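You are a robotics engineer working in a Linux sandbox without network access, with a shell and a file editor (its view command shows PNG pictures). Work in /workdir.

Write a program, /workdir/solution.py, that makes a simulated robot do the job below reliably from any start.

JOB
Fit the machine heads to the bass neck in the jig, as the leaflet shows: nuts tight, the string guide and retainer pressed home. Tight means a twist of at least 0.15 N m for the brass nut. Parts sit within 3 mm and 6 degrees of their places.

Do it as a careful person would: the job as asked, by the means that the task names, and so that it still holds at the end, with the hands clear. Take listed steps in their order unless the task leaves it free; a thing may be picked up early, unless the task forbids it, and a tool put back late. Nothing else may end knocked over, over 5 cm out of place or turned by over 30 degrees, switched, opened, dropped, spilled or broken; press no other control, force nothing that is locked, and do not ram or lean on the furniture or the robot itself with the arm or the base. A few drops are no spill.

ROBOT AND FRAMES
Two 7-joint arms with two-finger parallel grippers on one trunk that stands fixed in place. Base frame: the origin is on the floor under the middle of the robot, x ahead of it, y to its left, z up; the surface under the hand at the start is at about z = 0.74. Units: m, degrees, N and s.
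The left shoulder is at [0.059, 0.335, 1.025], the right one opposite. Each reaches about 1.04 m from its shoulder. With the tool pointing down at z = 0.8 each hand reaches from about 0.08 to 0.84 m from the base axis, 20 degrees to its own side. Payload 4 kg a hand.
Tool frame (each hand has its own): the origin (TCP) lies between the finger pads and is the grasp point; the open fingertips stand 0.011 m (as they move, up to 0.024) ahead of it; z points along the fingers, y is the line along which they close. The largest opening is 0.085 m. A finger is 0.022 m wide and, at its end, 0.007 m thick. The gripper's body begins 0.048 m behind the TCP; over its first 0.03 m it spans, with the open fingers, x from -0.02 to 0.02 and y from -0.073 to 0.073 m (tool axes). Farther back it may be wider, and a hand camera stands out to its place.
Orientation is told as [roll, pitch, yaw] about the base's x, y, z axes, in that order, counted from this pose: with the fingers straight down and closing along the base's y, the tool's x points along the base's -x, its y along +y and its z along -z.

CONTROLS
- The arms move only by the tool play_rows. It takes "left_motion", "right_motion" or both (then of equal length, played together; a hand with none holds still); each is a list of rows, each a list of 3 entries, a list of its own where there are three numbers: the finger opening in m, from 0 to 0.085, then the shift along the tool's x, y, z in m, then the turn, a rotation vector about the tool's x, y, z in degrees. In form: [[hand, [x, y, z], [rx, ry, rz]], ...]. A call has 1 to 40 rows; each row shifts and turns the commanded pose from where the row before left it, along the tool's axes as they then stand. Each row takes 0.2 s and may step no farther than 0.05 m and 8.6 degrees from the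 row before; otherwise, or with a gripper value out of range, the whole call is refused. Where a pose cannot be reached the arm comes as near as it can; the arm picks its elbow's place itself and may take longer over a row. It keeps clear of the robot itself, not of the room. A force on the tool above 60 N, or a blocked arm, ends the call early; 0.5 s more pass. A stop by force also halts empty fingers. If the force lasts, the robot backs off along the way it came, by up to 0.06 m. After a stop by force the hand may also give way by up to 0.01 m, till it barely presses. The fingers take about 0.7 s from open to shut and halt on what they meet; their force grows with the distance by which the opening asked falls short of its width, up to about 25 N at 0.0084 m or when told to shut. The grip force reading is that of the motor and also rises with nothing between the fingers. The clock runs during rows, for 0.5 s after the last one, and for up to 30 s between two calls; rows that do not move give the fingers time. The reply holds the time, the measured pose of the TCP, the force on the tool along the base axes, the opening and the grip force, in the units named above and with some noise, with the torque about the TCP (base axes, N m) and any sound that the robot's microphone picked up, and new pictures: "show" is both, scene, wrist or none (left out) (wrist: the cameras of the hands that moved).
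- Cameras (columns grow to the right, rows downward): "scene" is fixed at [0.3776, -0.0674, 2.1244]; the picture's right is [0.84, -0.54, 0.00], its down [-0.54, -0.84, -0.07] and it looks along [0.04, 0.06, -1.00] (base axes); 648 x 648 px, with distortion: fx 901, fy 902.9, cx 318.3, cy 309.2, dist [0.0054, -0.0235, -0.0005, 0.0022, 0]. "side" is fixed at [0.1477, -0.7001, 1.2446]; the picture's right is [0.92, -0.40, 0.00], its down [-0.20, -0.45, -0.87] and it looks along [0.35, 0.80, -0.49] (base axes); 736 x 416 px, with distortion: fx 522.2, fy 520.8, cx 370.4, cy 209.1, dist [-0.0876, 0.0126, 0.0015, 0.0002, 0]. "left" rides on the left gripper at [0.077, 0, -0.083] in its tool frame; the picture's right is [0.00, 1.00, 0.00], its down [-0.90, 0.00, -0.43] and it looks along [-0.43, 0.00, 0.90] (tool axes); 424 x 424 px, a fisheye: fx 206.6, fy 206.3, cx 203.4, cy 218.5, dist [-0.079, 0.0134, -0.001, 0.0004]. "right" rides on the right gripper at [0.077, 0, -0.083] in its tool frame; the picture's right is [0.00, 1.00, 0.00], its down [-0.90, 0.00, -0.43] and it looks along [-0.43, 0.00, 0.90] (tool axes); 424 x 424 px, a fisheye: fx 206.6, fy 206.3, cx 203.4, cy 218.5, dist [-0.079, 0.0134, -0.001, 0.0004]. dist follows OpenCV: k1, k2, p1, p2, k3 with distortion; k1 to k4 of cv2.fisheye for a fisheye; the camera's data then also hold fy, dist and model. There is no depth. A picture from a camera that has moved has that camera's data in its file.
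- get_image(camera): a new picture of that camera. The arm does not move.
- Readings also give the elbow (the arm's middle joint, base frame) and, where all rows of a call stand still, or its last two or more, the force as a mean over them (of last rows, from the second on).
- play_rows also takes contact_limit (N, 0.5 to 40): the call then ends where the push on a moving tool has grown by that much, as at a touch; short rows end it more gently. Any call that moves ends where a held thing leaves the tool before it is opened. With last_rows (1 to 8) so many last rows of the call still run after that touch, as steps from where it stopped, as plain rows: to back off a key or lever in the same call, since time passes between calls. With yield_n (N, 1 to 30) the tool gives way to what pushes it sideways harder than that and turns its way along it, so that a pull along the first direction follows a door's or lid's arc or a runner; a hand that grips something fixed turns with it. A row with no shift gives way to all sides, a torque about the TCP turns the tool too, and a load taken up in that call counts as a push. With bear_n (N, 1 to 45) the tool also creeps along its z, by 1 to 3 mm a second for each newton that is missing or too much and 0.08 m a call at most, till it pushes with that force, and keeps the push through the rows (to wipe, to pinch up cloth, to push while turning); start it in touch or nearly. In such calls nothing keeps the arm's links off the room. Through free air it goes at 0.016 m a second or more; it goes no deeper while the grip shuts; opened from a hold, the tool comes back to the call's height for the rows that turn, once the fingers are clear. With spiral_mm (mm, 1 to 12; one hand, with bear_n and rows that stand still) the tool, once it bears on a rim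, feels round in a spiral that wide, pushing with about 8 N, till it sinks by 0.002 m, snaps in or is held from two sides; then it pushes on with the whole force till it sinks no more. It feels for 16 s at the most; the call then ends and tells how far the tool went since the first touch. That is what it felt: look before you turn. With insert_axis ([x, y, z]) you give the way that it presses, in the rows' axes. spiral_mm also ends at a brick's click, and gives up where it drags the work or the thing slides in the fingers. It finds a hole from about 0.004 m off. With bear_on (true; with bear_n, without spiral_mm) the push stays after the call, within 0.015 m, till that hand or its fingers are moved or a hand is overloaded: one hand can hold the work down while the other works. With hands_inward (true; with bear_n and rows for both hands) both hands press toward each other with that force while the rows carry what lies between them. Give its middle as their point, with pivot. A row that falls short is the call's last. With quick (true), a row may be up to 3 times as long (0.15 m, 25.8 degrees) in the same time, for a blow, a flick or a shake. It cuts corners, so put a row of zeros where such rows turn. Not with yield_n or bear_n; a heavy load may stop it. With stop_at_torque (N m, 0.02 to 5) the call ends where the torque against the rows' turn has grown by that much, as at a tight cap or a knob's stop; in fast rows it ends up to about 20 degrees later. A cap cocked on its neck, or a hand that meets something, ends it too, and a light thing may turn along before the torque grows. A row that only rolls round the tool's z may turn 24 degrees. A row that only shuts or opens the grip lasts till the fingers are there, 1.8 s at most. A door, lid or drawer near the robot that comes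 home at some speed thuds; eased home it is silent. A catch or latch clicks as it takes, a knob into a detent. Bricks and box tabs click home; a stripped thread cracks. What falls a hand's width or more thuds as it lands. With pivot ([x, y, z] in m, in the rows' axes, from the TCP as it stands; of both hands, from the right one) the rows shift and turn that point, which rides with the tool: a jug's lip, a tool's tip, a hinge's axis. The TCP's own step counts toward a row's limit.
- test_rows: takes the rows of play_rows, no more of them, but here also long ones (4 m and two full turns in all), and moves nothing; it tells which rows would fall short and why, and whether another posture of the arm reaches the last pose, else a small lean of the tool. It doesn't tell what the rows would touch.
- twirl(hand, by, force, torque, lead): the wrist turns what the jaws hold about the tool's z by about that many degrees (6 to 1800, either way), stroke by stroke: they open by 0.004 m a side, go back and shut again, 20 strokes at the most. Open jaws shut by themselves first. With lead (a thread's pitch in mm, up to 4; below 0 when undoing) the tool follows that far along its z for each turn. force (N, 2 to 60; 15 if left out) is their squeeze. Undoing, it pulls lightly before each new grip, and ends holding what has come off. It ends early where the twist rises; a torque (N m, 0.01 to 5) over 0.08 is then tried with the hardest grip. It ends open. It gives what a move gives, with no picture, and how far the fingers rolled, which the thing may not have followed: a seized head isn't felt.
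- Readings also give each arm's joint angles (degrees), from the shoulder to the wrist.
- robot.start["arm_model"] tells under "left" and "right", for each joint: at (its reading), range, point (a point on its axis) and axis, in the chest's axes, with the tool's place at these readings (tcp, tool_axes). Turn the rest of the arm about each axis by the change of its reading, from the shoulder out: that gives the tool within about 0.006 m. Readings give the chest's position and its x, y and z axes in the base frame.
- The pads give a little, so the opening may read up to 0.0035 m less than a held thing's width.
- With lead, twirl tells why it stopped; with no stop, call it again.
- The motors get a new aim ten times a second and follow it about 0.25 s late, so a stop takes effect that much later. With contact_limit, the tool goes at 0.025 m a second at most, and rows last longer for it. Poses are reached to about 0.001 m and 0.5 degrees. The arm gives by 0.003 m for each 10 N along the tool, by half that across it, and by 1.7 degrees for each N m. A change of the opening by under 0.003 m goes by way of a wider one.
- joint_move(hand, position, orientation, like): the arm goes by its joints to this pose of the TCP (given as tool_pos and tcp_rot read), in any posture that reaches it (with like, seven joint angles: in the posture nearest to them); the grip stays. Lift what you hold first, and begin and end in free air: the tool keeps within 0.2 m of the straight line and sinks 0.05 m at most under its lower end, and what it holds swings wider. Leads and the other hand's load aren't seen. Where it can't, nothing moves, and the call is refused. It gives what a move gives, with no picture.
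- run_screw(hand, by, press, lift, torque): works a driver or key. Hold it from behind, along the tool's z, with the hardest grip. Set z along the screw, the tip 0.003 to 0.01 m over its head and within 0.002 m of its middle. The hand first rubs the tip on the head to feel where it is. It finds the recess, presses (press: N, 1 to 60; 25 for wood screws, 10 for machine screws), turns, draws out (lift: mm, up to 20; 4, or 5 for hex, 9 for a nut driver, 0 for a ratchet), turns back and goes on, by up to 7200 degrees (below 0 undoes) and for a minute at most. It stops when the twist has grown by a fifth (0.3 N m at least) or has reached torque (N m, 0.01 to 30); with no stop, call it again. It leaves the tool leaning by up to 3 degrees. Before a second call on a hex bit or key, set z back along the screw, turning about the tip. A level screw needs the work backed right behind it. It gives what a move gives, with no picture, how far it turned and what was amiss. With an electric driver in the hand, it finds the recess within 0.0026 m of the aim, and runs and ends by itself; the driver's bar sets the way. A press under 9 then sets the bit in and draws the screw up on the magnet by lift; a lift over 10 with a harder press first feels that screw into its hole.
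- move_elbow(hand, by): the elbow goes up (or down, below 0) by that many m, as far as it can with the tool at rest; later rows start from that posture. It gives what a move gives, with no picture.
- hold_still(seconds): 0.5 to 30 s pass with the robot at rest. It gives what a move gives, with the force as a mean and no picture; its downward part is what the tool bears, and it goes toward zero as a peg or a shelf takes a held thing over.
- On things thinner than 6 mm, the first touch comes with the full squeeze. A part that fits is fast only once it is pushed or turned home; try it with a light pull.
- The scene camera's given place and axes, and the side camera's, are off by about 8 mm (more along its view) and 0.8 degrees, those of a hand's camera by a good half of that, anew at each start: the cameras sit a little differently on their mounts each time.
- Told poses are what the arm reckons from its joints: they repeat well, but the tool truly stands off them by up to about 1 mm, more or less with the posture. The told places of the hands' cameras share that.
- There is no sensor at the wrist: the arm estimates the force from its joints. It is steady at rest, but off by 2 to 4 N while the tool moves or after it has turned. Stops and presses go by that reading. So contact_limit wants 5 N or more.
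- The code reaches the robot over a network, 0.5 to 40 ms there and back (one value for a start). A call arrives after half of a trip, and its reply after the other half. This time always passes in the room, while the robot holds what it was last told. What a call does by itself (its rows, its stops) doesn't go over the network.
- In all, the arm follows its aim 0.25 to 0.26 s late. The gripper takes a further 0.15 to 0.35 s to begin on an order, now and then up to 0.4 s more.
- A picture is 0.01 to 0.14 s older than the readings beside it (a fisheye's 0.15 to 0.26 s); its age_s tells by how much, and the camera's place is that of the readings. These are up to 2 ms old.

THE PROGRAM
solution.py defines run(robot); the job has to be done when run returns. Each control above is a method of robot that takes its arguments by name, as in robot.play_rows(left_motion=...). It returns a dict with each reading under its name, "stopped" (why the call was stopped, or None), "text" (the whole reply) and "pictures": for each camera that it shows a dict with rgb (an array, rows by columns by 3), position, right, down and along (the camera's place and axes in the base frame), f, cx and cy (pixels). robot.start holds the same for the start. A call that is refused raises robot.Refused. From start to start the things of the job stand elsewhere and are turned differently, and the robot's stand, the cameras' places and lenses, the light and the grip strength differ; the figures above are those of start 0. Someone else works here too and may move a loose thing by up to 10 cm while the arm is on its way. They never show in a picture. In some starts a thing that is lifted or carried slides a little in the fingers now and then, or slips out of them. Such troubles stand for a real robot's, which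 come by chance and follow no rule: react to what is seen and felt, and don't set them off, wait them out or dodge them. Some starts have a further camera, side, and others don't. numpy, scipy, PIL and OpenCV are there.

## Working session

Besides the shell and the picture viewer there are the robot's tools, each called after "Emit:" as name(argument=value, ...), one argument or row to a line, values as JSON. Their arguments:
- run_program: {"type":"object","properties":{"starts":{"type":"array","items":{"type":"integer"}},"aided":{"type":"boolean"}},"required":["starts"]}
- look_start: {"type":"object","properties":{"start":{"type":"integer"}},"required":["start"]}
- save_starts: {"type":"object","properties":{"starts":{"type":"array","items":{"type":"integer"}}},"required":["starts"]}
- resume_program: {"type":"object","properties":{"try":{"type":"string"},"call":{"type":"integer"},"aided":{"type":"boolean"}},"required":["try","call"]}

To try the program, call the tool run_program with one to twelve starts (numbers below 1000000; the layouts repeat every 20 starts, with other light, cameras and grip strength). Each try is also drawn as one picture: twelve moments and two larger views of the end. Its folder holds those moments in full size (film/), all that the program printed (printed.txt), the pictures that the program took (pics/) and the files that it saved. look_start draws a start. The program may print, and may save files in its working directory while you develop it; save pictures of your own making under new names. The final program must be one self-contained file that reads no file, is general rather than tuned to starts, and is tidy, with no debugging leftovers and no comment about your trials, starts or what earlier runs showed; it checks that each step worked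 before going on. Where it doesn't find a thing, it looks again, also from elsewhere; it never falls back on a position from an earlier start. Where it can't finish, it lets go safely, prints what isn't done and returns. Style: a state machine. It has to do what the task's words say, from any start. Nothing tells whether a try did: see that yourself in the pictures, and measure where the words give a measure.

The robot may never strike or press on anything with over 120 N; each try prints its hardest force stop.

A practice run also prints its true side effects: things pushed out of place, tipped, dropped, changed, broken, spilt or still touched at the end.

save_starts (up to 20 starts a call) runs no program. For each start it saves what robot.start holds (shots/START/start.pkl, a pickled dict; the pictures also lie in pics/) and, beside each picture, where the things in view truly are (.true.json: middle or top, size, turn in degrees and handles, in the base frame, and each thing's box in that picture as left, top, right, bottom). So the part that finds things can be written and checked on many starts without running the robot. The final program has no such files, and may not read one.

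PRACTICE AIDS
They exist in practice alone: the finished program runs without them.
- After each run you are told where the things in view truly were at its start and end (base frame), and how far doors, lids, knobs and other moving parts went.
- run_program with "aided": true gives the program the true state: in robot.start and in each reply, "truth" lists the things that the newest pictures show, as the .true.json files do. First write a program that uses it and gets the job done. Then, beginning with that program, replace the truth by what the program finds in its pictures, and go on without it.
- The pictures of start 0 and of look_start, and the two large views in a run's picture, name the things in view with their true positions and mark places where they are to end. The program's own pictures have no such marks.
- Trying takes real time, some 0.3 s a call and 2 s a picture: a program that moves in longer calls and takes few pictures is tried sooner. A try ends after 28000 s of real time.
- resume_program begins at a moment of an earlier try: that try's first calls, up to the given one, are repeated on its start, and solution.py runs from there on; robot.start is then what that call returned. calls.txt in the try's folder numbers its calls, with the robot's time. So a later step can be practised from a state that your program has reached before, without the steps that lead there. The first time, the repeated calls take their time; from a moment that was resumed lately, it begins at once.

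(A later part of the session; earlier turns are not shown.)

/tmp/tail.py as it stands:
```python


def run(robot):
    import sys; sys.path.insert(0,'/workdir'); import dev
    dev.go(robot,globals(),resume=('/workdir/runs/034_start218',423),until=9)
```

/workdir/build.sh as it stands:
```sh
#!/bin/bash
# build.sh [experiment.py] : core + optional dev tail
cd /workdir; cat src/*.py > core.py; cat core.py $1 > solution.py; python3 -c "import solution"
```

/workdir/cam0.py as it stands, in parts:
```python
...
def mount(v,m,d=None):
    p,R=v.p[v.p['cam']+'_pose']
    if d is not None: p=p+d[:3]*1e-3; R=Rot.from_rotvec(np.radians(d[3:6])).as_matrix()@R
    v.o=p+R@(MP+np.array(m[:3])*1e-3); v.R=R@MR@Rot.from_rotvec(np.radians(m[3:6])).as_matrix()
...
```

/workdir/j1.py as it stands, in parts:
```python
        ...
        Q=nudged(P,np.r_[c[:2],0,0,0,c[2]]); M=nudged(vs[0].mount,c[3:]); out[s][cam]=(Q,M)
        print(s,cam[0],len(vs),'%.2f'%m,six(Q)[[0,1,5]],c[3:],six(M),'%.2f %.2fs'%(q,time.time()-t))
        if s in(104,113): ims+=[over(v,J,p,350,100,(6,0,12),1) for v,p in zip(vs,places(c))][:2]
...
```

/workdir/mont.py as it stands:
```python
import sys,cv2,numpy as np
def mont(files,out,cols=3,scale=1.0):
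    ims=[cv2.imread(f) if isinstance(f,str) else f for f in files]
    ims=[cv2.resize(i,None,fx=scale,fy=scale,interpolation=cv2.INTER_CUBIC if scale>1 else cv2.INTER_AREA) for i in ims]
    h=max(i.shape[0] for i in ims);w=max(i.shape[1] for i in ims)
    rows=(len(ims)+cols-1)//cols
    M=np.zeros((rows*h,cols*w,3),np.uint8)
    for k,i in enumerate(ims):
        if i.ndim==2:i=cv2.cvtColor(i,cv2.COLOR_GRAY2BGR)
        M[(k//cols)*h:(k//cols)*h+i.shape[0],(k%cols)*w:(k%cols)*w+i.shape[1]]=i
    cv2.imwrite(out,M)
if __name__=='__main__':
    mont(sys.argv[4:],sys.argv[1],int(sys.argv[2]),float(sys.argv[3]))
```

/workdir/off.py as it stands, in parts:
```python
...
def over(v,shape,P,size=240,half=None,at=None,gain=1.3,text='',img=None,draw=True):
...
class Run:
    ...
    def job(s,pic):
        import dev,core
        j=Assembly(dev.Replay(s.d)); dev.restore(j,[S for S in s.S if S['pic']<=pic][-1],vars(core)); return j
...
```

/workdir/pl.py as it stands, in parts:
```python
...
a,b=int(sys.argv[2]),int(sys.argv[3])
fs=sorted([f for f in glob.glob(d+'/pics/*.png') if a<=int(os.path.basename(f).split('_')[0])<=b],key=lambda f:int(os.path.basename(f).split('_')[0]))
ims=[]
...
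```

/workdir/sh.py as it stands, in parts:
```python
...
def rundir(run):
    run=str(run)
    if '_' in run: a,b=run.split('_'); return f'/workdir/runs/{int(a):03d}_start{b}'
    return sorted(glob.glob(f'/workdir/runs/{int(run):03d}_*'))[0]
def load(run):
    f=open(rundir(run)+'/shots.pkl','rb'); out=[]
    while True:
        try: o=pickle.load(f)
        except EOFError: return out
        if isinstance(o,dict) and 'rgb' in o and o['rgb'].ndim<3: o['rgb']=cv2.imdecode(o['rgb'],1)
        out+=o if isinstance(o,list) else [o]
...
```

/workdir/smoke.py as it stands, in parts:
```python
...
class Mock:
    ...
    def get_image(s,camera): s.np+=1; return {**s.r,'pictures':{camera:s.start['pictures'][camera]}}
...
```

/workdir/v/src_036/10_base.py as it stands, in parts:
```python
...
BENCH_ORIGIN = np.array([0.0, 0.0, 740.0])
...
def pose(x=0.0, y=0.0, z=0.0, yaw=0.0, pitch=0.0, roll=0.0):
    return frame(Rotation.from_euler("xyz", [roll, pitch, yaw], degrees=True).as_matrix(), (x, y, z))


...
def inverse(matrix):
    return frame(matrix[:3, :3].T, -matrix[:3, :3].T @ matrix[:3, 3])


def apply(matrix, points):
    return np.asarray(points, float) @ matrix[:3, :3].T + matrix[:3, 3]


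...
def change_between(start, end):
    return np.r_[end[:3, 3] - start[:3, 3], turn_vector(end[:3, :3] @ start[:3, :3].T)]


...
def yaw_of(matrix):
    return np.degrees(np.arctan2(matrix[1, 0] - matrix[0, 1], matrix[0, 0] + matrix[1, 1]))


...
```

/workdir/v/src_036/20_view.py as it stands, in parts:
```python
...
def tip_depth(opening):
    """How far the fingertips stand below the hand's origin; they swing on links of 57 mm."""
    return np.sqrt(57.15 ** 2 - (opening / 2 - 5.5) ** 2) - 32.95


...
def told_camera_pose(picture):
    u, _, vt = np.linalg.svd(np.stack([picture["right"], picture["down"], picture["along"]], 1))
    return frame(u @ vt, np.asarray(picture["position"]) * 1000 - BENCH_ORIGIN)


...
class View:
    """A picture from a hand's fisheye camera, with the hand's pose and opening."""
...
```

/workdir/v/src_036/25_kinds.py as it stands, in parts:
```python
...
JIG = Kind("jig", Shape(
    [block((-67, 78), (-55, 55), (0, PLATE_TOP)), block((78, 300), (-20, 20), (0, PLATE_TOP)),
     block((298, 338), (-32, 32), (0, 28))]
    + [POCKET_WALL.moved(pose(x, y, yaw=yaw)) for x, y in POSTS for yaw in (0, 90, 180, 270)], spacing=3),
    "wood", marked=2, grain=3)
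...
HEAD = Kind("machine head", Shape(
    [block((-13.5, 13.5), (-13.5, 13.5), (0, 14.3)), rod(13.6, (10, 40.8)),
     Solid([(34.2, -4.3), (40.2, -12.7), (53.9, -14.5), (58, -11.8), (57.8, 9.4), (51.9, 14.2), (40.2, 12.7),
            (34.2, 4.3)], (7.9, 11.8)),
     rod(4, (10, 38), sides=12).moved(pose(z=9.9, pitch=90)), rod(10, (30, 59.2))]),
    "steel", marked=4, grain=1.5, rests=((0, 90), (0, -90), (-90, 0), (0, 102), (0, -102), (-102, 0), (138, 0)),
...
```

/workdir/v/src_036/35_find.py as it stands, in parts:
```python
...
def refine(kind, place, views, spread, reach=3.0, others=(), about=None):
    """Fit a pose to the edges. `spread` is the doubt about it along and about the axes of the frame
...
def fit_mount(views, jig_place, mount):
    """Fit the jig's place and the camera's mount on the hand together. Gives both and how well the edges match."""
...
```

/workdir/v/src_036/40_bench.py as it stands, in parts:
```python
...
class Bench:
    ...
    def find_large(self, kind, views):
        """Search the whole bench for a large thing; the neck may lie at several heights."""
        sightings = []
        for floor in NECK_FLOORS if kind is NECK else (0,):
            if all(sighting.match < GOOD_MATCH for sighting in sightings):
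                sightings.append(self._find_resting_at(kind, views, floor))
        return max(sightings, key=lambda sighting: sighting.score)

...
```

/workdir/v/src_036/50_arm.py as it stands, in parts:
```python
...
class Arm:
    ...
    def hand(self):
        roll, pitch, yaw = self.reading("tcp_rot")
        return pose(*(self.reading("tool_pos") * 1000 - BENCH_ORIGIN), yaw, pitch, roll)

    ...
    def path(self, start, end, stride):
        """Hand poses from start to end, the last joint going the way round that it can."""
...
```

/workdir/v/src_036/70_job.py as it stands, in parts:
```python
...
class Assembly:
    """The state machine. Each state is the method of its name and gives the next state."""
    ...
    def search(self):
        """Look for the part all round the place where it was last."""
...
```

View /workdir/v/m.png

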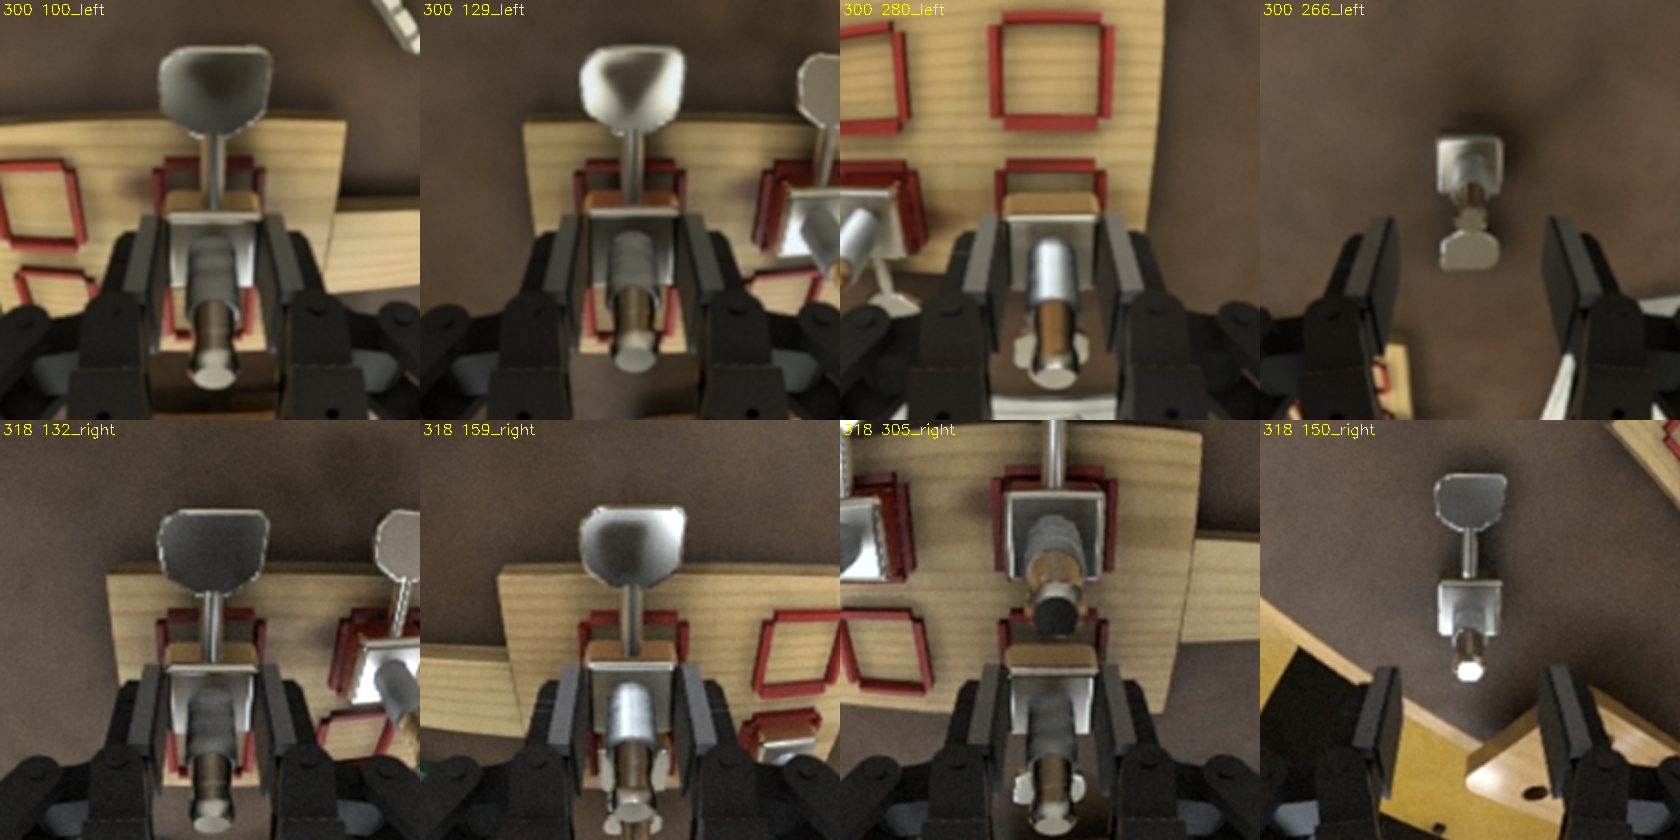

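Emit:
save_starts(
  starts=[300,303,318,304,307],
)

```text
shots/300: start.pkl, pics/000_scene.true.json, pics/000_right.true.json, pics/000_left.true.json, pics/000_side.true.json
shots/303: start.pkl, pics/000_scene.true.json, pics/000_right.true.json, pics/000_left.true.json, pics/000_side.true.json
shots/318: start.pkl, pics/000_scene.true.json, pics/000_right.true.json, pics/000_left.true.json, pics/000_side.true.json
shots/304: start.pkl, pics/000_scene.true.json, pics/000_right.true.json, pics/000_left.true.json, pics/000_side.true.json
shots/307: start.pkl, pics/000_scene.true.json, pics/000_right.true.json, pics/000_left.true.json, pics/000_side.true.json
```

```bash
cd /workdir && cat runs/036_start300/pics/129_left.json; cat sh.py; cat ex/d.py; cat mk.sh; cat dev.py
```

```text
{"position": [0.5865, 0.1641, 0.8779], "right": [-0.0065, -1.0, -0.0002], "down": [-0.9029, 0.0058, 0.4299], "along": [-0.4299, 0.0029, -0.9029], "f": 206.6, "cx": 203.4, "cy": 218.5, "fy": 206.3, "dist": [-0.079, 0.0134, -0.001, 0.0004], "model": "fisheye", "age_s": 0.241}import sys,pickle,cv2,glob,os
from mont import mont
def rundir(run):
    run=str(run)
    if '_' in run: a,b=run.split('_'); return f'/workdir/runs/{int(a):03d}_start{b}'
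    return sorted(glob.glob(f'/workdir/runs/{int(run):03d}_*'))[0]
def load(run):
    f=open(rundir(run)+'/shots.pkl','rb'); out=[]
    while True:
        try: o=pickle.load(f)
        except EOFError: return out
        if isinstance(o,dict) and 'rgb' in o and o['rgb'].ndim<3: o['rgb']=cv2.imdecode(o['rgb'],1)
        out+=o if isinstance(o,list) else [o]
if __name__=='__main__':
    S=load(sys.argv[1]); cols=int(sys.argv[2]); sc=float(sys.argv[3])
    idx=eval(sys.argv[4]) if len(sys.argv)>4 else range(len(S))
    ims=[]
    for i in idx:
        if i>=len(S): break
        im=S[i]['rgb'][:,:,::-1]
        if S[i]['model']=='fisheye': im=im[::-1,::-1]
        im=im.copy(); cv2.putText(im,f"{i} {S[i].get('tag','')}",(2,12),0,0.4,(0,255,255),1); ims.append(im)
    mont(ims,sys.argv[5] if len(sys.argv)>5 else '/workdir/v/a.png',cols,sc)


def run(robot):
    import sys; sys.path.insert(0,'/workdir'); import dev
    dev.go(robot,globals())
#!/bin/bash
# mk.sh "python args for dev.go": build with a dev tail
cat > /tmp/tail.py <<EE


def run(robot):
    import sys; sys.path.insert(0,'/workdir'); import dev
    dev.go(robot,globals(),$1)
EE
./build.sh /tmp/tail.py
"""Development harness: records every call and picture of a run, and replays them."""
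import cv2, pickle, time, os, sys, traceback, numpy as np
np.set_printoptions(precision=2,suppress=True,linewidth=220)
class Rec:
    def __init__(s,robot):
        s.r=robot; s.start=robot.start; s.Refused=robot.Refused; s.last=dict(robot.start); s.f=open('shots.pkl','wb'); s.l=open('log.txt','w',buffering=1); s.n=0; s.np=0
        s.g=open('replies.pkl','wb'); s.truth=robot.start.get('truth'); s.t0=time.time(); s.arms={}
        s.id=int(os.getcwd().split('start')[-1].split('_')[0])
    def log(s,*a): print(*a,file=s.l)
    def where(s):
        return '/'.join([f.name for f in traceback.extract_stack() if f.filename.endswith(('solution.py','core.py')) and f.name not in('run','call','_play','<lambda>','<module>','<listcomp>','<genexpr>','look_from','look_at','look','travel')][-3:])
    def __getattr__(s,name):
        fn=getattr(s.r,name)
        def call(**k):
            try: r=fn(**k)
            except s.Refused as e: s.log('REFUSED',name,e); raise
            s.n+=1; s.last.update(r)
            pickle.dump((name,{a:b for a,b in r.items() if a!='pictures'}),s.g); s.g.flush()
            if r.get('truth'): s.truth=r['truth']
            w=s.where()
            for c,p in r.get('pictures',{}).items():
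                p=dict(p); p['cam']=c; p['tag']=w; p['truth']=r.get('truth'); p['call']=s.n
                p['read']={a:b for a,b in s.last.items() if a.startswith(('left_','right_','clock'))}
                if c in s.arms: p['mount']=s.arms[c].mount.copy()
                p['rgb']=cv2.imencode('.png',p['rgb'],[cv2.IMWRITE_PNG_COMPRESSION,1])[1]; pickle.dump(p,s.f); s.f.flush(); s.log(f'  #{s.n} PIC {s.np} {c} {w}'); s.np+=1
            if name!='get_image':
                hs=[k['hand']] if 'hand' in k else [h for h in('left','right') if h+'_motion' in k] or [s.job.arm.name]
                ex=[l for l in r['text'].split('\n') if not l.startswith(('left_','right_','chest','clock')) and 'joints allow' not in l]
                ex=['TOUCH' if 'changed by as much as was asked' in l else 'LEFT THE TOOL' if 'held thing left' in l else l for l in ex]
                o={a:(len(b) if a.endswith('_motion') else b) for a,b in k.items() if a!='hand'}
                for h in hs:
                    g=lambda n:np.array(s.last[f'{h}_{n}']); t=lambda a:str(a.tolist()).replace(' ','')
                    s.log(f"  #{s.n} {s.last['clock']:.0f}s {h[0]} {w} {name if name!='play_rows' else ''}{list(o.values())} p{t((g('tool_pos')*1000-[0,0,740]).round(1))} r{t(g('tcp_rot'))} w{g('grip_width')*1000:.1f}/{g('gripper_force'):.0f} F{t(g('contact_force').round().astype(int))} M{g('moment')[2]} q{t(g('joint angles').round().astype(int))} e{g('elbow')[2]*1000-740:.0f}",*ex)
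            return r
        return call
    def things(s,name): return [t for t in s.truth if name in t['name']]
class Replay:
    class Refused(Exception): pass
    def __init__(s,d,skip=0):
        s.g=open(d+'/replies.pkl','rb'); s.f=open(d+'/shots.pkl','rb'); s.start=pickle.load(open(d+'/start.pkl','rb'))
        for i in range(skip): r=s.next(None); r.pop('pictures'); s.start.update(r)
    def next(s,name):
        n,r=pickle.load(s.g); assert name in(None,n),(n,name); r['pictures']={}
        if n=='get_image': p=pickle.load(s.f); p['rgb']=cv2.imdecode(p['rgb'],1); r['pictures'][p['cam']]=p
        return r
    def __getattr__(s,name): return lambda **k:s.next(name)
def dump(job,R,state):
    T=job.bench.things; ix=lambda t:T.index(t) if t in T else None
    return dict(foreign={k.name:cv2.imencode('.png',np.uint8(a*31+.5))[1] for k,a in job.bench.foreign.items()} if state in('locate','search','survey') else {},state=state,call=R.n,pic=R.np,things=[(t.kind.name,t.place) for t in T],plans=[cv2.imencode('.png',np.uint8(a))[1] for a in(job.bench.bare,job.bench.top,job.bench.clutter)],
      seats=[(ix(x.part),x.fastened,x.done,x.tries) for x in job.seats],seat=job.seats.index(job.seat) if job.seat else 0,part=ix(job.part),surveys=[k.name for k in job.surveys],clearing=job.clearing,
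      arms=[(a.name,a.mount,a.calibrated,a.aim,a.asked_opening) for a in job.arms])
def restore(job,S,G):
    K={k.name:k for k in G.values() if isinstance(k,G['Kind'])}; T=job.bench.things=[G['Thing'](K[n],p) for n,p in S['things']]; th=lambda i:None if i is None else T[i]
    b,job.bench.top,job.bench.clutter=[cv2.imdecode(a,0) for a in S['plans']]; job.bench.bare=b>0
    job.bench.foreign={K[n]:np.float32(cv2.imdecode(a,0)/31) for n,a in S.get('foreign',{}).items()}
    for x,(p,x.fastened,x.done,x.tries) in zip(job.seats,S['seats']): x.part=th(p)
    job.seat=job.seats[S['seat']]; job.part=th(S['part']); job.surveys=[K[n] for n in S['surveys']]; job.clearing=S['clearing']
    job.arms.sort(key=lambda a:a.name!=S['arms'][0][0])
    for a,(n,a.mount,a.calibrated,a.aim,a.asked_opening) in zip(job.arms,S['arms']): pass
def states(d):
    f=open(d+'/states.pkl','rb'); out=[]
    while True:
        try: out.append(pickle.load(f))
        except EOFError: return out
def watch(G,R):
    six=lambda P:'['+','.join('%.1f'%x for x in (*P[:3,3],G['yaw_of'](P),G['tilt_of'](P)))+']'
    def after(owner,name,tell):
        fn=owner[name] if isinstance(owner,dict) else getattr(owner,name)
        def w(*a,**k):
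            r=fn(*a,**k); t=tell(r,*a,**k)
            if t: R.log(' >',name,t)
            return r
        owner.__setitem__(name,w) if isinstance(owner,dict) else setattr(owner,name,w)
    def err(kind,P):
        T=[t for t in R.truth or() if t['name'].endswith(kind.name)]
        if not T: return ''
        c=G['apply'](P,(22,0,29.7) if kind is G['HEAD'] else (0,0,10) if kind is G['RETAINER'] else kind.shape.middle)+[0,0,740]
        t=min(T,key=lambda t:np.linalg.norm(c-np.array(t['centre'])*1000)); return ' err%s t%d'%((c-np.array(t['centre'])*1000).round(1).tolist(),t['tilt'])
    sg=lambda k,f:'%s %s %.2f=%.2f*%.2f%s'%(k.name,six(f.place),f.score,f.contrast,f.match,err(k,f.place))
    after(G,'refine',lambda r,k,p,*a:sys._getframe(2).f_code.co_name=='refit' and sg(k,r)+' d%s'%G['change_between'](p,r.place).round(1).tolist())
    after(G,'fit_mount',lambda r,v,p,m:'%s %s %.2f'%(six(r[0]),G['change_between'](m,r[1]),r[2]))
    after(G['Bench'],'locate',lambda r,b,k,*a:sys._getframe(2).f_code.co_name!='find_small' and sg(k,r))
    after(G['Bench'],'find_large',lambda r,b,k,*a:sg(k,r))
    after(G['Bench'],'find_small',lambda r,b,k,*a:k.name+' | '.join(sg(k,f)[len(k.name):] for f in r))
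    after(G['Planner'],'best_move',lambda r,s,p,*a:'%s cost %.1f/%.1f w%.0f/%.0f %s -> %s'%(r.pick.arm.name,r.pick.cost,r.cost,r.pick.grip.width,r.pick.opening,six(p.place@r.pick.grasp),six(r.target@r.pick.grasp)) if r else 'NONE')
    after(G['Assembly'],'sight_in_seat',lambda r,j,*a:sg(j.seat.kind,r)+' off%s'%G['change_between'](j.place_of(j.seat),r.place).round(1).tolist())
    after(G['Assembly'],'final_turn',lambda r,*a:'TWIST %.3f'%r)
    sf=open('states.pkl','wb')
    for st in G['State']:
        n=st.name.lower()
        if n=='end': continue
        def w(job,fn=getattr(G['Assembly'],n),n=n):
            pickle.dump(dump(job,R,n),sf); sf.flush()
            if n!='choose': R.log('==',n,job.seat and '%s%d'%(job.seat.kind.name.split()[-1],job.seats.index(job.seat)),job.part and job.part.kind.name.split()[-1],'#%d pic%d %.0fs cpu%.0f'%(R.n,R.np,R.last['clock'],time.process_time()))
            try: return fn(job)
            except Exception as e: R.log('!!',n,repr(e)); raise
        setattr(G['Assembly'],n,w)
    G['print']=lambda *a:R.log('SAY',*a)
def setup(robot,G,resume=None):
    R=Rec(robot)
    if resume: R.start={**pickle.load(open(resume[0]+'/start.pkl','rb')),**{k:v for k,v in robot.start.items() if k!='pictures'}}
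    pickle.dump(dict(R.start),open('start.pkl','wb'))
    watch(G,R); job=R.job=G['Assembly'](R); R.arms={a.name:a for a in job.arms}; job.first=None
    if resume:
        S=[S for S in states(resume[0]) if S['call']==resume[1]][0]; restore(job,S,G); job.first=S['state']
    return job,R
def go(robot,G,resume=None,drops=None,until=None):
    """drops: {seat number: share of the carry at which the fingers open}"""
    job,R=setup(robot,G,resume)
    drops=dict(drops or{}); carry=job.carry
    def dropping(goal):
        n=job.seats.index(job.seat)
        if n in drops and job.part.kind is job.seat.kind:
            a=job.arm; load=G['apply'](G['inverse'](job.grasp),job.part.kind.shape.points); r=job.planner.route(a,goal,[load]); p=a.path(r[0],r[-2],10)
            sh,*tl=np.ravel(drops.pop(n)); a.move(r[0],p[int(sh*(len(p)-1))]@G['pose'](0,0,0,0,*tl)); w=a.asked_opening; R.log('SAY TEST DROP'); a.grip(w+25); a.grip(w); job.confirm_hold()
        carry(goal)
    job.carry=dropping
    if until is not None: job.seats[until].tries=99
    if job.first not in(None,'choose'):
        job.choose=lambda:(job.__dict__.pop('choose'),G['State'][job.first.upper()])[1]
    try: job.run()
    except Exception: R.log(traceback.format_exc()); print(traceback.format_exc()[-600:])
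    print('done',sum(s.done for s in job.seats),'of 15; setbacks',sum(l.startswith('!!') for l in open('log.txt')))
```

```bash
cd /workdir && for d in runs/03[24]_* runs/02[0-9]_*; do [ -f $d/log.txt ] && awk -v d=$d '/^==/{st=$2;se=$3;n=0} st=="fit" && /> refine/{n++; if(n==1) print d, se, $0}' $d/log.txt; done > /tmp/inhand.txt; wc -l /tmp/inhand.txt; python3 - <<'E'
import re,numpy as np
for l in open('/tmp/inhand.txt'):
    m=re.search(r'err(\[.*?\]) t(\d+) d(\[.*?\])',l)
    if not m: continue
    e=np.array(eval(m[1])); d=np.array(eval(m[3]))
    if np.linalg.norm(d[:3])>2.2 or np.linalg.norm(d[3:])>5 or np.linalg.norm(e)>2.5: print(l.strip().replace('runs/','').replace('  > refine','')[:170])
E
```

```text
312 /tmp/inhand.txt
032_start210 head3 machine head [413.1,114.9,24.3,179.8,5.1] 0.28=0.57*0.50 err[-0.5, -0.0, -0.0] t4 d[1.4, 0.1, -1.4, -0.1, -5.0, -0.3]
032_start210 washer8 washer [409.7,113.5,82.8,-60.3,1.0] 0.35=0.47*0.76 err[-0.3, -0.5, -0.2] t0 d[-0.1, -0.3, 2.9, -0.6, 0.6, -0.0]
032_start211 neck4 neck [533.8,34.0,78.7,-89.7,0.1] 0.60=0.77*0.79 err[-0.4, 1.8, -1.1] t0 d[-1.8, 1.3, -1.0, 0.2, -0.3, 0.5]
034_start209 retainer14 string retainer [483.2,-87.0,49.5,-60.9,1.8] 0.41=0.64*0.65 err[0.3, 0.7, 0.4] t0 d[-0.2, 0.7, -2.4, 1.6, 0.4, -0.0]
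034_start214 nut10 nut [460.0,115.7,79.4,30.3,2.5] 0.44=0.69*0.63 err[0.8, -0.3, -0.6] t0 d[-0.0, -0.1, -2.3, 0.0, -2.3, 0.0]
034_start214 nut12 nut [413.3,114.1,76.5,-60.4,2.0] 0.33=0.38*0.88 err[0.4, -0.8, -0.5] t1 d[0.2, 0.1, -2.8, -0.9, 1.6, -0.0]
034_start217 neck4 neck [582.6,134.0,82.0,-89.5,0.5] 0.59=0.70*0.84 err[-1.0, 1.7, 0.7] t0 d[-2.2, 0.7, 0.7, 0.1, -0.1, 0.4]
034_start218 neck4 neck [585.6,-16.2,80.0,-90.1,0.2] 0.60=0.71*0.85 err[-0.6, 2.6, 0.1] t0 d[-0.4, 0.5, -0.2, -0.1, 0.2, 0.0]
034_start219 washer6 washer [458.4,165.0,82.3,-89.6,1.9] 0.49=0.56*0.87 err[-0.6, 1.0, 0.3] t1 d[-0.1, -0.2, 2.3, -1.4, 1.3, -0.0]
020_start124 nut11 nut [412.5,1.6,79.5,-60.5,12.5] 0.22=0.41*0.54 err[0.8, 0.2, -2.6] t0 d[1.3, 0.8, -1.3, 6.1, -10.7, 0.1]
```

```bash
cd /workdir && grep neck4 /tmp/inhand.txt | sed 's/runs\///; s/  > refine//' | cut -c1-150; cat > plain.py <<'E'
from off import *
import glob,json
class Plain:
    def __init__(s,run):
        s.d=rundir(run); n=run.split('_')[1]; s.start=pickle.load(open(f'shots/{n}/start.pkl','rb'))
        class R: start=s.start
        s.job=Assembly(R); s.told={a.name:a.mount.copy() for a in s.job.arms}; s.mount=dict(s.told)
        s.fs=sorted([f for f in glob.glob(s.d+'/pics/*.png') if not os.path.basename(f).startswith('000')],key=s.no)
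    def no(s,f): return int(os.path.basename(f).split('_')[0])
    def byno(s,n): return s.view([s.no(f) for f in s.fs].index(n))
    def view(s,i,opening=85):
        f=s.fs[i]; c=f[:-4].split('_')[-1]; p=json.load(open(f[:-3]+'json')); p['rgb']=cv2.imread(f)[...,::-1].copy()
        v=View(p,told_camera_pose(p)@inverse(s.told[c]),s.mount[c],opening); v.cam=c; v.no=s.no(f); return v
    def calibrate(s):
        s.jig=s.job.bench.find_large(JIG,[s.view(i) for i in range(3)]).place
        for a in (3,9):
            vs=[s.view(i) for i in range(a,a+6)]; s.jig,s.mount[vs[0].cam],m=fit_mount(vs,s.jig,s.mount[vs[0].cam])
        return s
E
python3 - <<'E'
from plain import *
ims=[]
for run,nos in (('36_300',(100,129,280)),('36_318',(132,159,305))):
    P=Plain(run).calibrate()
    for n in nos:
        v=P.byno(n); v.opening=27
        yaw=0 if n in(280,305) else 180
        grasp=pose(0,0,11)@pose(yaw=yaw)@pose(z=tip_depth(28)-4.5)
        place=v.hand@inverse(grasp); about=pose(*apply(v.hand,(0,0,5-tip_depth(27))),yaw_of(v.hand))
        for dz,dp in ((0,0),(-3,0),(-3,-6),(-3,6),(-6,0)):
            g=about@pose(z=dz,pitch=dp)@inverse(about)@place
            r=refine(HEAD,g,[v],(0.6,0.4,2,1,5,1),5,(),about)
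            print(run,n,dz,dp,change_between(inverse(about)@place,inverse(about)@r.place),'%.2f %.2f'%(r.contrast,r.match))
            if dp==0 and dz>-6: ims.append(over(v,HEAD.shape,r.place,400,text=f'{n} {dz}'))
mont(ims,'v/m.png',4)
E
```

```text
032_start205 neck4 neck [484.2,132.0,80.3,-89.7,0.4] 0.62=0.79*0.78 err[0.2, 1.7, -0.2] t0 d[-0.1, -0.2, -0.1, 0.2, -0.3, 0.0]
032_start206 neck4 neck [584.8,34.1,80.3,-89.5,0.5] 0.63=0.75*0.84 err[0.4, 1.8, -1.3] t0 d[-0.7, 0.7, -0.4, 0.2, -0.3, 0.3]
032_start210 neck4 neck [435.1,83.8,79.4,-90.2,0.2] 0.58=0.71*0.82 err[-0.5, 1.6, 0.1] t0 d[-0.1, 0.7, -0.5, -0.1, -0.3, 0.0]
032_start211 neck4 neck [533.8,34.0,78.7,-89.7,0.1] 0.60=0.77*0.79 err[-0.4, 1.8, -1.1] t0 d[-1.8, 1.3, -1.0, 0.2, -0.3, 0.5]
032_start212 neck4 neck [535.2,132.8,78.9,-89.8,0.8] 0.63=0.76*0.82 err[-0.3, 1.7, -0.2] t1 d[-0.5, -0.4, -1.3, -0.4, -0.5, 0.3]
032_start213 neck4 neck [533.9,133.8,80.0,-89.6,0.4] 0.60=0.75*0.79 err[0.3, 1.6, -0.3] t0 d[0.0, -0.3, -0.3, -0.1, 0.4, 0.1]
034_start200 neck4 neck [485.9,131.7,80.1,-90.7,0.4] 0.62=0.73*0.84 err[-0.4, 1.4, 0.4] t0 d[1.1, -0.3, -0.5, -0.0, 0.2, -0.4]
034_start201 neck4 neck [535.9,-17.1,80.2,-90.3,0.3] 0.61=0.79*0.78 err[-0.2, 1.7, -0.1] t0 d[-0.5, 0.9, -0.2, -0.0, -0.5, 0.1]
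034_start203 neck4 neck [484.8,83.9,79.2,-90.2,0.3] 0.59=0.75*0.79 err[-0.8, 1.7, 0.1] t0 d[-1.1, 0.0, -0.5, -0.0, -0.2, 0.0]
034_start208 neck4 neck [482.5,83.8,80.4,-89.5,0.1] 0.61=0.73*0.83 err[0.1, 1.6, -0.3] t0 d[-1.6, 0.6, -0.3, 0.0, -0.1, 0.4]
034_start209 neck4 neck [484.0,-18.8,80.7,-90.1,0.1] 0.64=0.78*0.82 err[-0.5, 0.9, 0.2] t0 d[-1.3, 0.5, -0.2, 0.0, 0.1, 0.3]
034_start214 neck4 neck [433.0,81.8,79.7,-89.9,0.3] 0.61=0.73*0.83 err[-0.8, 1.6, -0.1] t0 d[-1.3, 0.3, -0.7, -0.1, -0.2, 0.1]
034_start215 neck4 neck [434.3,83.7,80.6,-89.7,0.6] 0.59=0.79*0.75 err[-0.7, 1.4, -1.5] t0 d[0.1, 0.9, 0.3, 0.4, -0.4, 0.0]
034_start217 neck4 neck [582.6,134.0,82.0,-89.5,0.5] 0.59=0.70*0.84 err[-1.0, 1.7, 0.7] t0 d[-2.2, 0.7, 0.7, 0.1, -0.1, 0.4]
034_start218 neck4 neck [585.6,-16.2,80.0,-90.1,0.2] 0.60=0.71*0.85 err[-0.6, 2.6, 0.1] t0 d[-0.4, 0.5, -0.2, -0.1, 0.2, 0.0]
034_start219 neck4 neck [435.7,133.1,80.8,-90.2,1.8] 0.55=0.81*0.69 err[-0.2, 1.8, 0.1] t0 d[0.9, 0.3, -1.5, -0.4, -1.7, -0.2]
020_start116 neck4 neck [433.7,133.3,81.5,-89.5,0.5] 0.60=0.74*0.80 err[0.1, 2.0, 0.1] t0 d[-0.9, 0.5, 0.3, 0.0, -0.5, 0.4]
020_start124 neck4 neck [433.3,32.5,80.8,-89.4,0.7] 0.61=0.77*0.79 err[-0.7, 1.3, -0.1] t0 d[-1.7, -0.0, 0.1, 0.0, 0.4, 0.5]
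020_start127 neck4 neck [434.0,32.4,82.0,-89.8,0.6] 0.62=0.78*0.79 err[-0.6, 1.1, 0.4] t0 d[-1.7, 0.4, 0.7, 0.0, -0.3, 0.4]
020_start139 neck4 neck [433.4,132.1,80.9,-90.1,0.1] 0.60=0.75*0.80 err[-0.7, 0.8, 0.2] t0 d[-0.4, 0.1, 1.2, 0.2, -0.0, -0.2]
36_300 100 0 0 [ 0.04  0.1   0.29  0.31  1.13 -0.55] 0.56 0.58
36_300 100 -3 0 [ 0.23  0.13 -0.07  0.35  1.08 -0.59] 0.56 0.59
36_300 100 -3 -6 [ 0.15  0.13  0.16  0.34  0.82 -0.57] 0.56 0.57
36_300 100 -3 6 [ 0.24  0.12 -0.41  0.34  1.58 -0.59] 0.57 0.59
36_300 100 -6 0 [-0.37  0.1  -1.48  0.27  3.96 -0.44] 0.58 0.51
36_300 129 0 0 [ 0.59  0.14 -0.45 -0.27 -2.91 -0.48] 0.54 0.40
36_300 129 -3 0 [ 0.98  0.12 -1.65  0.1  -2.48 -0.55] 0.56 0.40
36_300 129 -3 -6 [ 2.81 -0.02 -0.71 -0.08 -8.99 -0.08] 0.57 0.49
36_300 129 -3 6 [ 0.92  0.12 -2.05  0.11 -1.7  -0.56] 0.56 0.40
36_300 129 -6 0 [ 1.96  0.08 -2.63 -0.   -3.89 -0.4 ] 0.57 0.42
36_300 280 0 0 [ 0.41  0.    1.68 -0.04 -0.34 -0.  ] 0.62 0.58
36_300 280 -3 0 [-0.43  0.01 -1.04  0.05  2.53 -0.03] 0.62 0.48
36_300 280 -3 -6 [ 2.19 -0.02  0.14  0.11 -8.51  0.05] 0.58 0.30
36_300 280 -3 6 [ 0.81  0.01  0.66 -0.09  0.22 -0.01] 0.64 0.56
36_300 280 -6 0 [-0.12 -0.   -8.76  0.06 -1.03  0.02] 0.62 0.39
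36_318 132 0 0 [-0.18  0.33 -0.62 -0.04  0.48 -1.47] 0.53 0.54
36_318 132 -3 0 [-0.21  0.37 -1.33  0.02  1.43 -1.44] 0.53 0.52
36_318 132 -3 -6 [-0.08  0.35 -0.77  0.05  0.31 -1.44] 0.53 0.52
36_318 132 -3 6 [-0.2   0.37 -2.15 -0.01  2.44 -1.44] 0.53 0.50
36_318 132 -6 0 [-0.33  0.4  -2.16  0.2   2.55 -1.44] 0.52 0.50
36_318 159 0 0 [ 1.    0.25 -0.89  0.13 -4.82 -1.15] 0.58 0.51
36_318 159 -3 0 [ 1.57  0.28 -1.72  0.2  -4.98 -1.14] 0.59 0.55
36_318 159 -3 -6 [ 1.49  0.26 -1.24  0.21 -5.77 -1.09] 0.58 0.53
36_318 159 -3 6 [ 1.51  0.28 -2.2   0.16 -4.03 -1.14] 0.58 0.53
36_318 159 -6 0 [ 1.94  0.31 -2.51  0.25 -4.69 -1.13] 0.60 0.55
36_318 305 0 0 [-0.05  0.12  0.51  0.09  0.46  0.51] 0.56 0.55
36_318 305 -3 0 [0.18 0.13 0.14 0.14 0.44 0.49] 0.57 0.54
36_318 305 -3 -6 [ 1.57  0.08 -0.91 -0.22 -6.64  0.33] 0.53 0.26
36_318 305 -3 6 [-0.31  0.05 -1.   -0.06  3.38  0.14] 0.55 0.47
36_318 305 -6 0 [ 0.14  0.11 -5.06 -0.07 -0.17  0.5 ] 0.56 0.29
```

View /workdir/v/m.png

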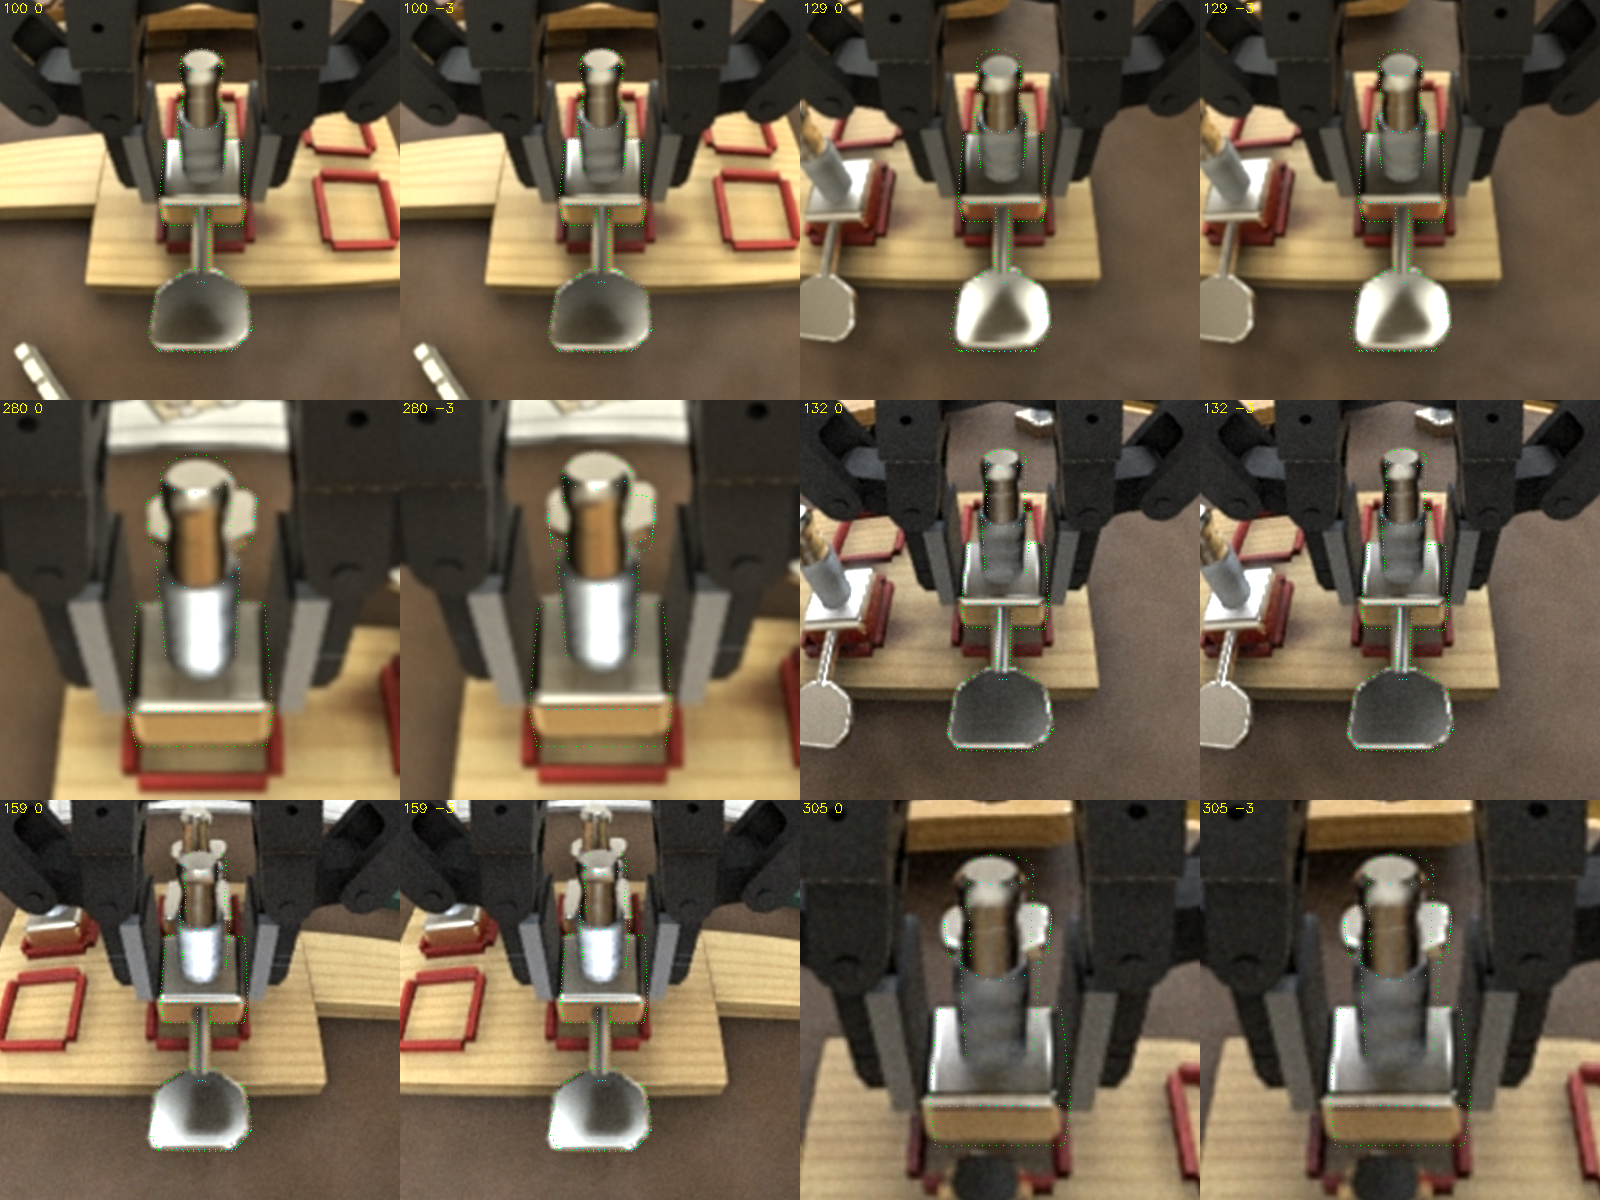

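```bash
cd /workdir && cat > ex/peek.py <<'E'


def run(robot):
    np.set_printoptions(precision=1, suppress=True, linewidth=200)
    s = robot.start
    for h in ("left", "right"):
        if s[h + "_grip_width"] < 0.07:
            r = robot.get_image(camera=h)
            p = np.array(s[h + "_tool_pos"]) * 1000
            print(h, p - BENCH_ORIGIN, s[h + "_tcp_rot"], s[h + "_grip_width"], s[h + "_contact_force"], s["text"].split("\n")[0][:80])
            for t in r["truth"]:
                c = np.array(t["centre"]) * 1000
                if np.linalg.norm(c - p) < 60 or "neck" in t["name"] or "head" in t["name"] and s[h + "_grip_width"] > 0.04:
                    print("  ", t["name"], c - BENCH_ORIGIN, t.get("yaw"), t.get("tilt"))
E
./build.sh ex/peek.py; sed -n 81,88p runs/036_start300/calls.txt | tr '\n' ';'
```

```text
81 166.7 s get_image;82 167.7 s play_rows;83 168.6 s play_rows;84 171.1 s play_rows;85 172.4 s play_rows;86 174.3 s play_rows;87 176.3 s play_rows;88 176.4 s get_image;
```

Emit:
resume_program(
  try="036_start300",
  call=105,
  aided=true,
)

```text
start 300: the program ran to its end; ended at 208 s after 1 calls; force stops 0; side effects: hs head3 is still touched; picture: runs/038_start300/film.png
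truly, at the start (base frame, m): machine head middle [0.595, 0.132, 0.77], turned -21.0 degrees; machine head middle [0.408, 0.398, 0.77], turned -63.0 degrees; machine head middle [0.328, 0.317, 0.77], turned -69.0 degrees; machine head middle [0.572, 0.298, 0.77], turned 4.0 degrees; bass neck middle [0.348, -0.079, 0.774], turned -88.0 degrees; washer middle [0.606, -0.02, 0.758], turned -90.0 degrees; washer middle [0.606, -0.074, 0.758], turned -90.0 degrees; washer middle [0.606, -0.128, 0.758], turned -90.0 degrees; washer middle [0.606, -0.182, 0.758], turned -90.0 degrees; brass nut middle [0.433, 0.037, 0.744], turned -41.0 degrees; brass nut middle [0.277, 0.015, 0.744], turned 16.0 degrees; brass nut middle [0.482, -0.306, 0.744], turned -165.0 degrees; brass nut middle [0.434, -0.176, 0.744], turned -39.0 degrees; white string guide middle [0.584, 0.042, 0.745], turned 131.0 degrees; black string retainer middle [0.426, -0.067, 0.75], turned 38.0 degrees; cork neck cradle middle [0.348, -0.078, 0.751], turned -88.0 degrees
truly, at the end (base frame, m): machine head middle [0.531, 0.101, 0.782], turned 90.0 degrees; machine head middle [0.408, 0.398, 0.77], turned -63.0 degrees; machine head middle [0.328, 0.317, 0.77], turned -69.0 degrees; machine head middle [0.532, 0.165, 0.791], turned 90.0 degrees; bass neck middle [0.348, -0.079, 0.774], turned -88.0 degrees; washer middle [0.606, -0.02, 0.758], turned -90.0 degrees; washer middle [0.606, -0.074, 0.758], turned -90.0 degrees; washer middle [0.606, -0.128, 0.758], turned -90.0 degrees; washer middle [0.606, -0.182, 0.758], turned -90.0 degrees; brass nut middle [0.433, 0.037, 0.744], turned -41.0 degrees; brass nut middle [0.277, 0.015, 0.744], turned 16.0 degrees; brass nut middle [0.482, -0.306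, 0.744], turned -165.0 degrees; brass nut middle [0.434, -0.176, 0.744], turned -39.0 degrees; white string guide middle [0.584, 0.042, 0.745], turned 131.0 degrees; black string retainer middle [0.426, -0.067, 0.75], turned 38.0 degrees; neck leaflet middle [0.741, 0.021, 0.873], turned -89.0 degrees
left [508.4 164.4  55.6] [0.0, 0.0, 179.8] 0.0281 [0.0, -1.2, 1.9] clock: 207.9
   machine head [532. 165.  51.] 90.0 4
   bass neck [348. -79.  34.] -88.0 0
   neck leaflet [741.  21. 133.] -89.0 0
```

Emit:
resume_program(
  try="036_start300",
  call=113,
  aided=true,
)

```text
start 300: the program ran to its end; ended at 215 s after 1 calls; force stops 0; side effects: hs head3 is still touched; picture: runs/039_start300/film.png
truly, at the start (base frame, m): machine head middle [0.595, 0.132, 0.77], turned -21.0 degrees; machine head middle [0.408, 0.398, 0.77], turned -63.0 degrees; machine head middle [0.328, 0.317, 0.77], turned -69.0 degrees; machine head middle [0.572, 0.298, 0.77], turned 4.0 degrees; bass neck middle [0.348, -0.079, 0.774], turned -88.0 degrees; washer middle [0.606, -0.02, 0.758], turned -90.0 degrees; washer middle [0.606, -0.074, 0.758], turned -90.0 degrees; washer middle [0.606, -0.128, 0.758], turned -90.0 degrees; washer middle [0.606, -0.182, 0.758], turned -90.0 degrees; brass nut middle [0.433, 0.037, 0.744], turned -41.0 degrees; brass nut middle [0.277, 0.015, 0.744], turned 16.0 degrees; brass nut middle [0.482, -0.306, 0.744], turned -165.0 degrees; brass nut middle [0.434, -0.176, 0.744], turned -39.0 degrees; white string guide middle [0.584, 0.042, 0.745], turned 131.0 degrees; black string retainer middle [0.426, -0.067, 0.75], turned 38.0 degrees; cork neck cradle middle [0.348, -0.078, 0.751], turned -88.0 degrees
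truly, at the end (base frame, m): machine head middle [0.531, 0.101, 0.782], turned 90.0 degrees; machine head middle [0.408, 0.398, 0.77], turned -63.0 degrees; machine head middle [0.328, 0.317, 0.77], turned -69.0 degrees; machine head middle [0.529, 0.165, 0.784], turned 91.0 degrees; bass neck middle [0.348, -0.079, 0.774], turned -88.0 degrees; washer middle [0.606, -0.02, 0.758], turned -90.0 degrees; washer middle [0.606, -0.074, 0.758], turned -90.0 degrees; washer middle [0.606, -0.128, 0.758], turned -90.0 degrees; washer middle [0.606, -0.182, 0.758], turned -90.0 degrees; brass nut middle [0.433, 0.037, 0.744], turned -41.0 degrees; brass nut middle [0.277, 0.015, 0.744], turned 16.0 degrees; brass nut middle [0.482, -0.306, 0.744], turned -165.0 degrees; brass nut middle [0.434, -0.176, 0.744], turned -39.0 degrees; white string guide middle [0.584, 0.042, 0.745], turned 131.0 degrees; black string retainer middle [0.426, -0.067, 0.75], turned 38.0 degrees; neck leaflet middle [0.741, 0.021, 0.873], turned -89.0 degrees
left [507.3 164.6  42.5] [0.3, 3.0, -179.2] 0.0281 [-0.7, 1.1, 1.6] clock: 215.3
   machine head [529. 165.  44.] 91.0 3
   bass neck [348. -79.  34.] -88.0 0
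   neck leaflet [741.  21. 133.] -89.0 0
```

Emit:
resume_program(
  try="036_start300",
  call=210,
  aided=true,
)

```text
start 300: the program ran to its end; ended at 310 s after 1 calls; force stops 0; side effects: hs head3 is still touched; picture: runs/040_start300/film.png
truly, at the start (base frame, m): machine head middle [0.595, 0.132, 0.77], turned -21.0 degrees; machine head middle [0.408, 0.398, 0.77], turned -63.0 degrees; machine head middle [0.328, 0.317, 0.77], turned -69.0 degrees; machine head middle [0.572, 0.298, 0.77], turned 4.0 degrees; bass neck middle [0.348, -0.079, 0.774], turned -88.0 degrees; washer middle [0.606, -0.02, 0.758], turned -90.0 degrees; washer middle [0.606, -0.074, 0.758], turned -90.0 degrees; washer middle [0.606, -0.128, 0.758], turned -90.0 degrees; washer middle [0.606, -0.182, 0.758], turned -90.0 degrees; brass nut middle [0.433, 0.037, 0.744], turned -41.0 degrees; brass nut middle [0.277, 0.015, 0.744], turned 16.0 degrees; brass nut middle [0.482, -0.306, 0.744], turned -165.0 degrees; brass nut middle [0.434, -0.176, 0.744], turned -39.0 degrees; white string guide middle [0.584, 0.042, 0.745], turned 131.0 degrees; black string retainer middle [0.426, -0.067, 0.75], turned 38.0 degrees; cork neck cradle middle [0.348, -0.078, 0.751], turned -88.0 degrees
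truly, at the end (base frame, m): machine head middle [0.531, 0.101, 0.782], turned 90.0 degrees; machine head middle [0.408, 0.398, 0.77], turned -63.0 degrees; machine head middle [0.328, 0.317, 0.77], turned -69.0 degrees; machine head middle [0.528, 0.174, 0.788], turned 92.0 degrees; bass neck middle [0.348, -0.079, 0.774], turned -88.0 degrees; washer middle [0.606, -0.02, 0.758], turned -90.0 degrees; washer middle [0.606, -0.074, 0.758], turned -90.0 degrees; washer middle [0.606, -0.128, 0.758], turned -90.0 degrees; washer middle [0.606, -0.182, 0.758], turned -90.0 degrees; brass nut middle [0.433, 0.037, 0.744], turned -41.0 degrees; brass nut middle [0.277, 0.015, 0.744], turned 16.0 degrees; brass nut middle [0.482, -0.306, 0.744], turned -165.0 degrees; brass nut middle [0.434, -0.176, 0.744], turned -39.0 degrees; white string guide middle [0.584, 0.042, 0.745], turned 131.0 degrees; black string retainer middle [0.426, -0.067, 0.75], turned 38.0 degrees; neck leaflet middle [0.741, 0.021, 0.873], turned -89.0 degrees
left [505.6 173.3  47.4] [-0.5, 2.7, -177.7] 0.0281 [0.0, 0.7, 1.6] clock: 310.0
   machine head [528. 174.  48.] 92.0 3
   bass neck [348. -79.  34.] -88.0 0
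   neck leaflet [741.  21. 133.] -89.0 0
```

```bash
cd /workdir && ./mk.sh "until=5"
```

```text
(no output)
```

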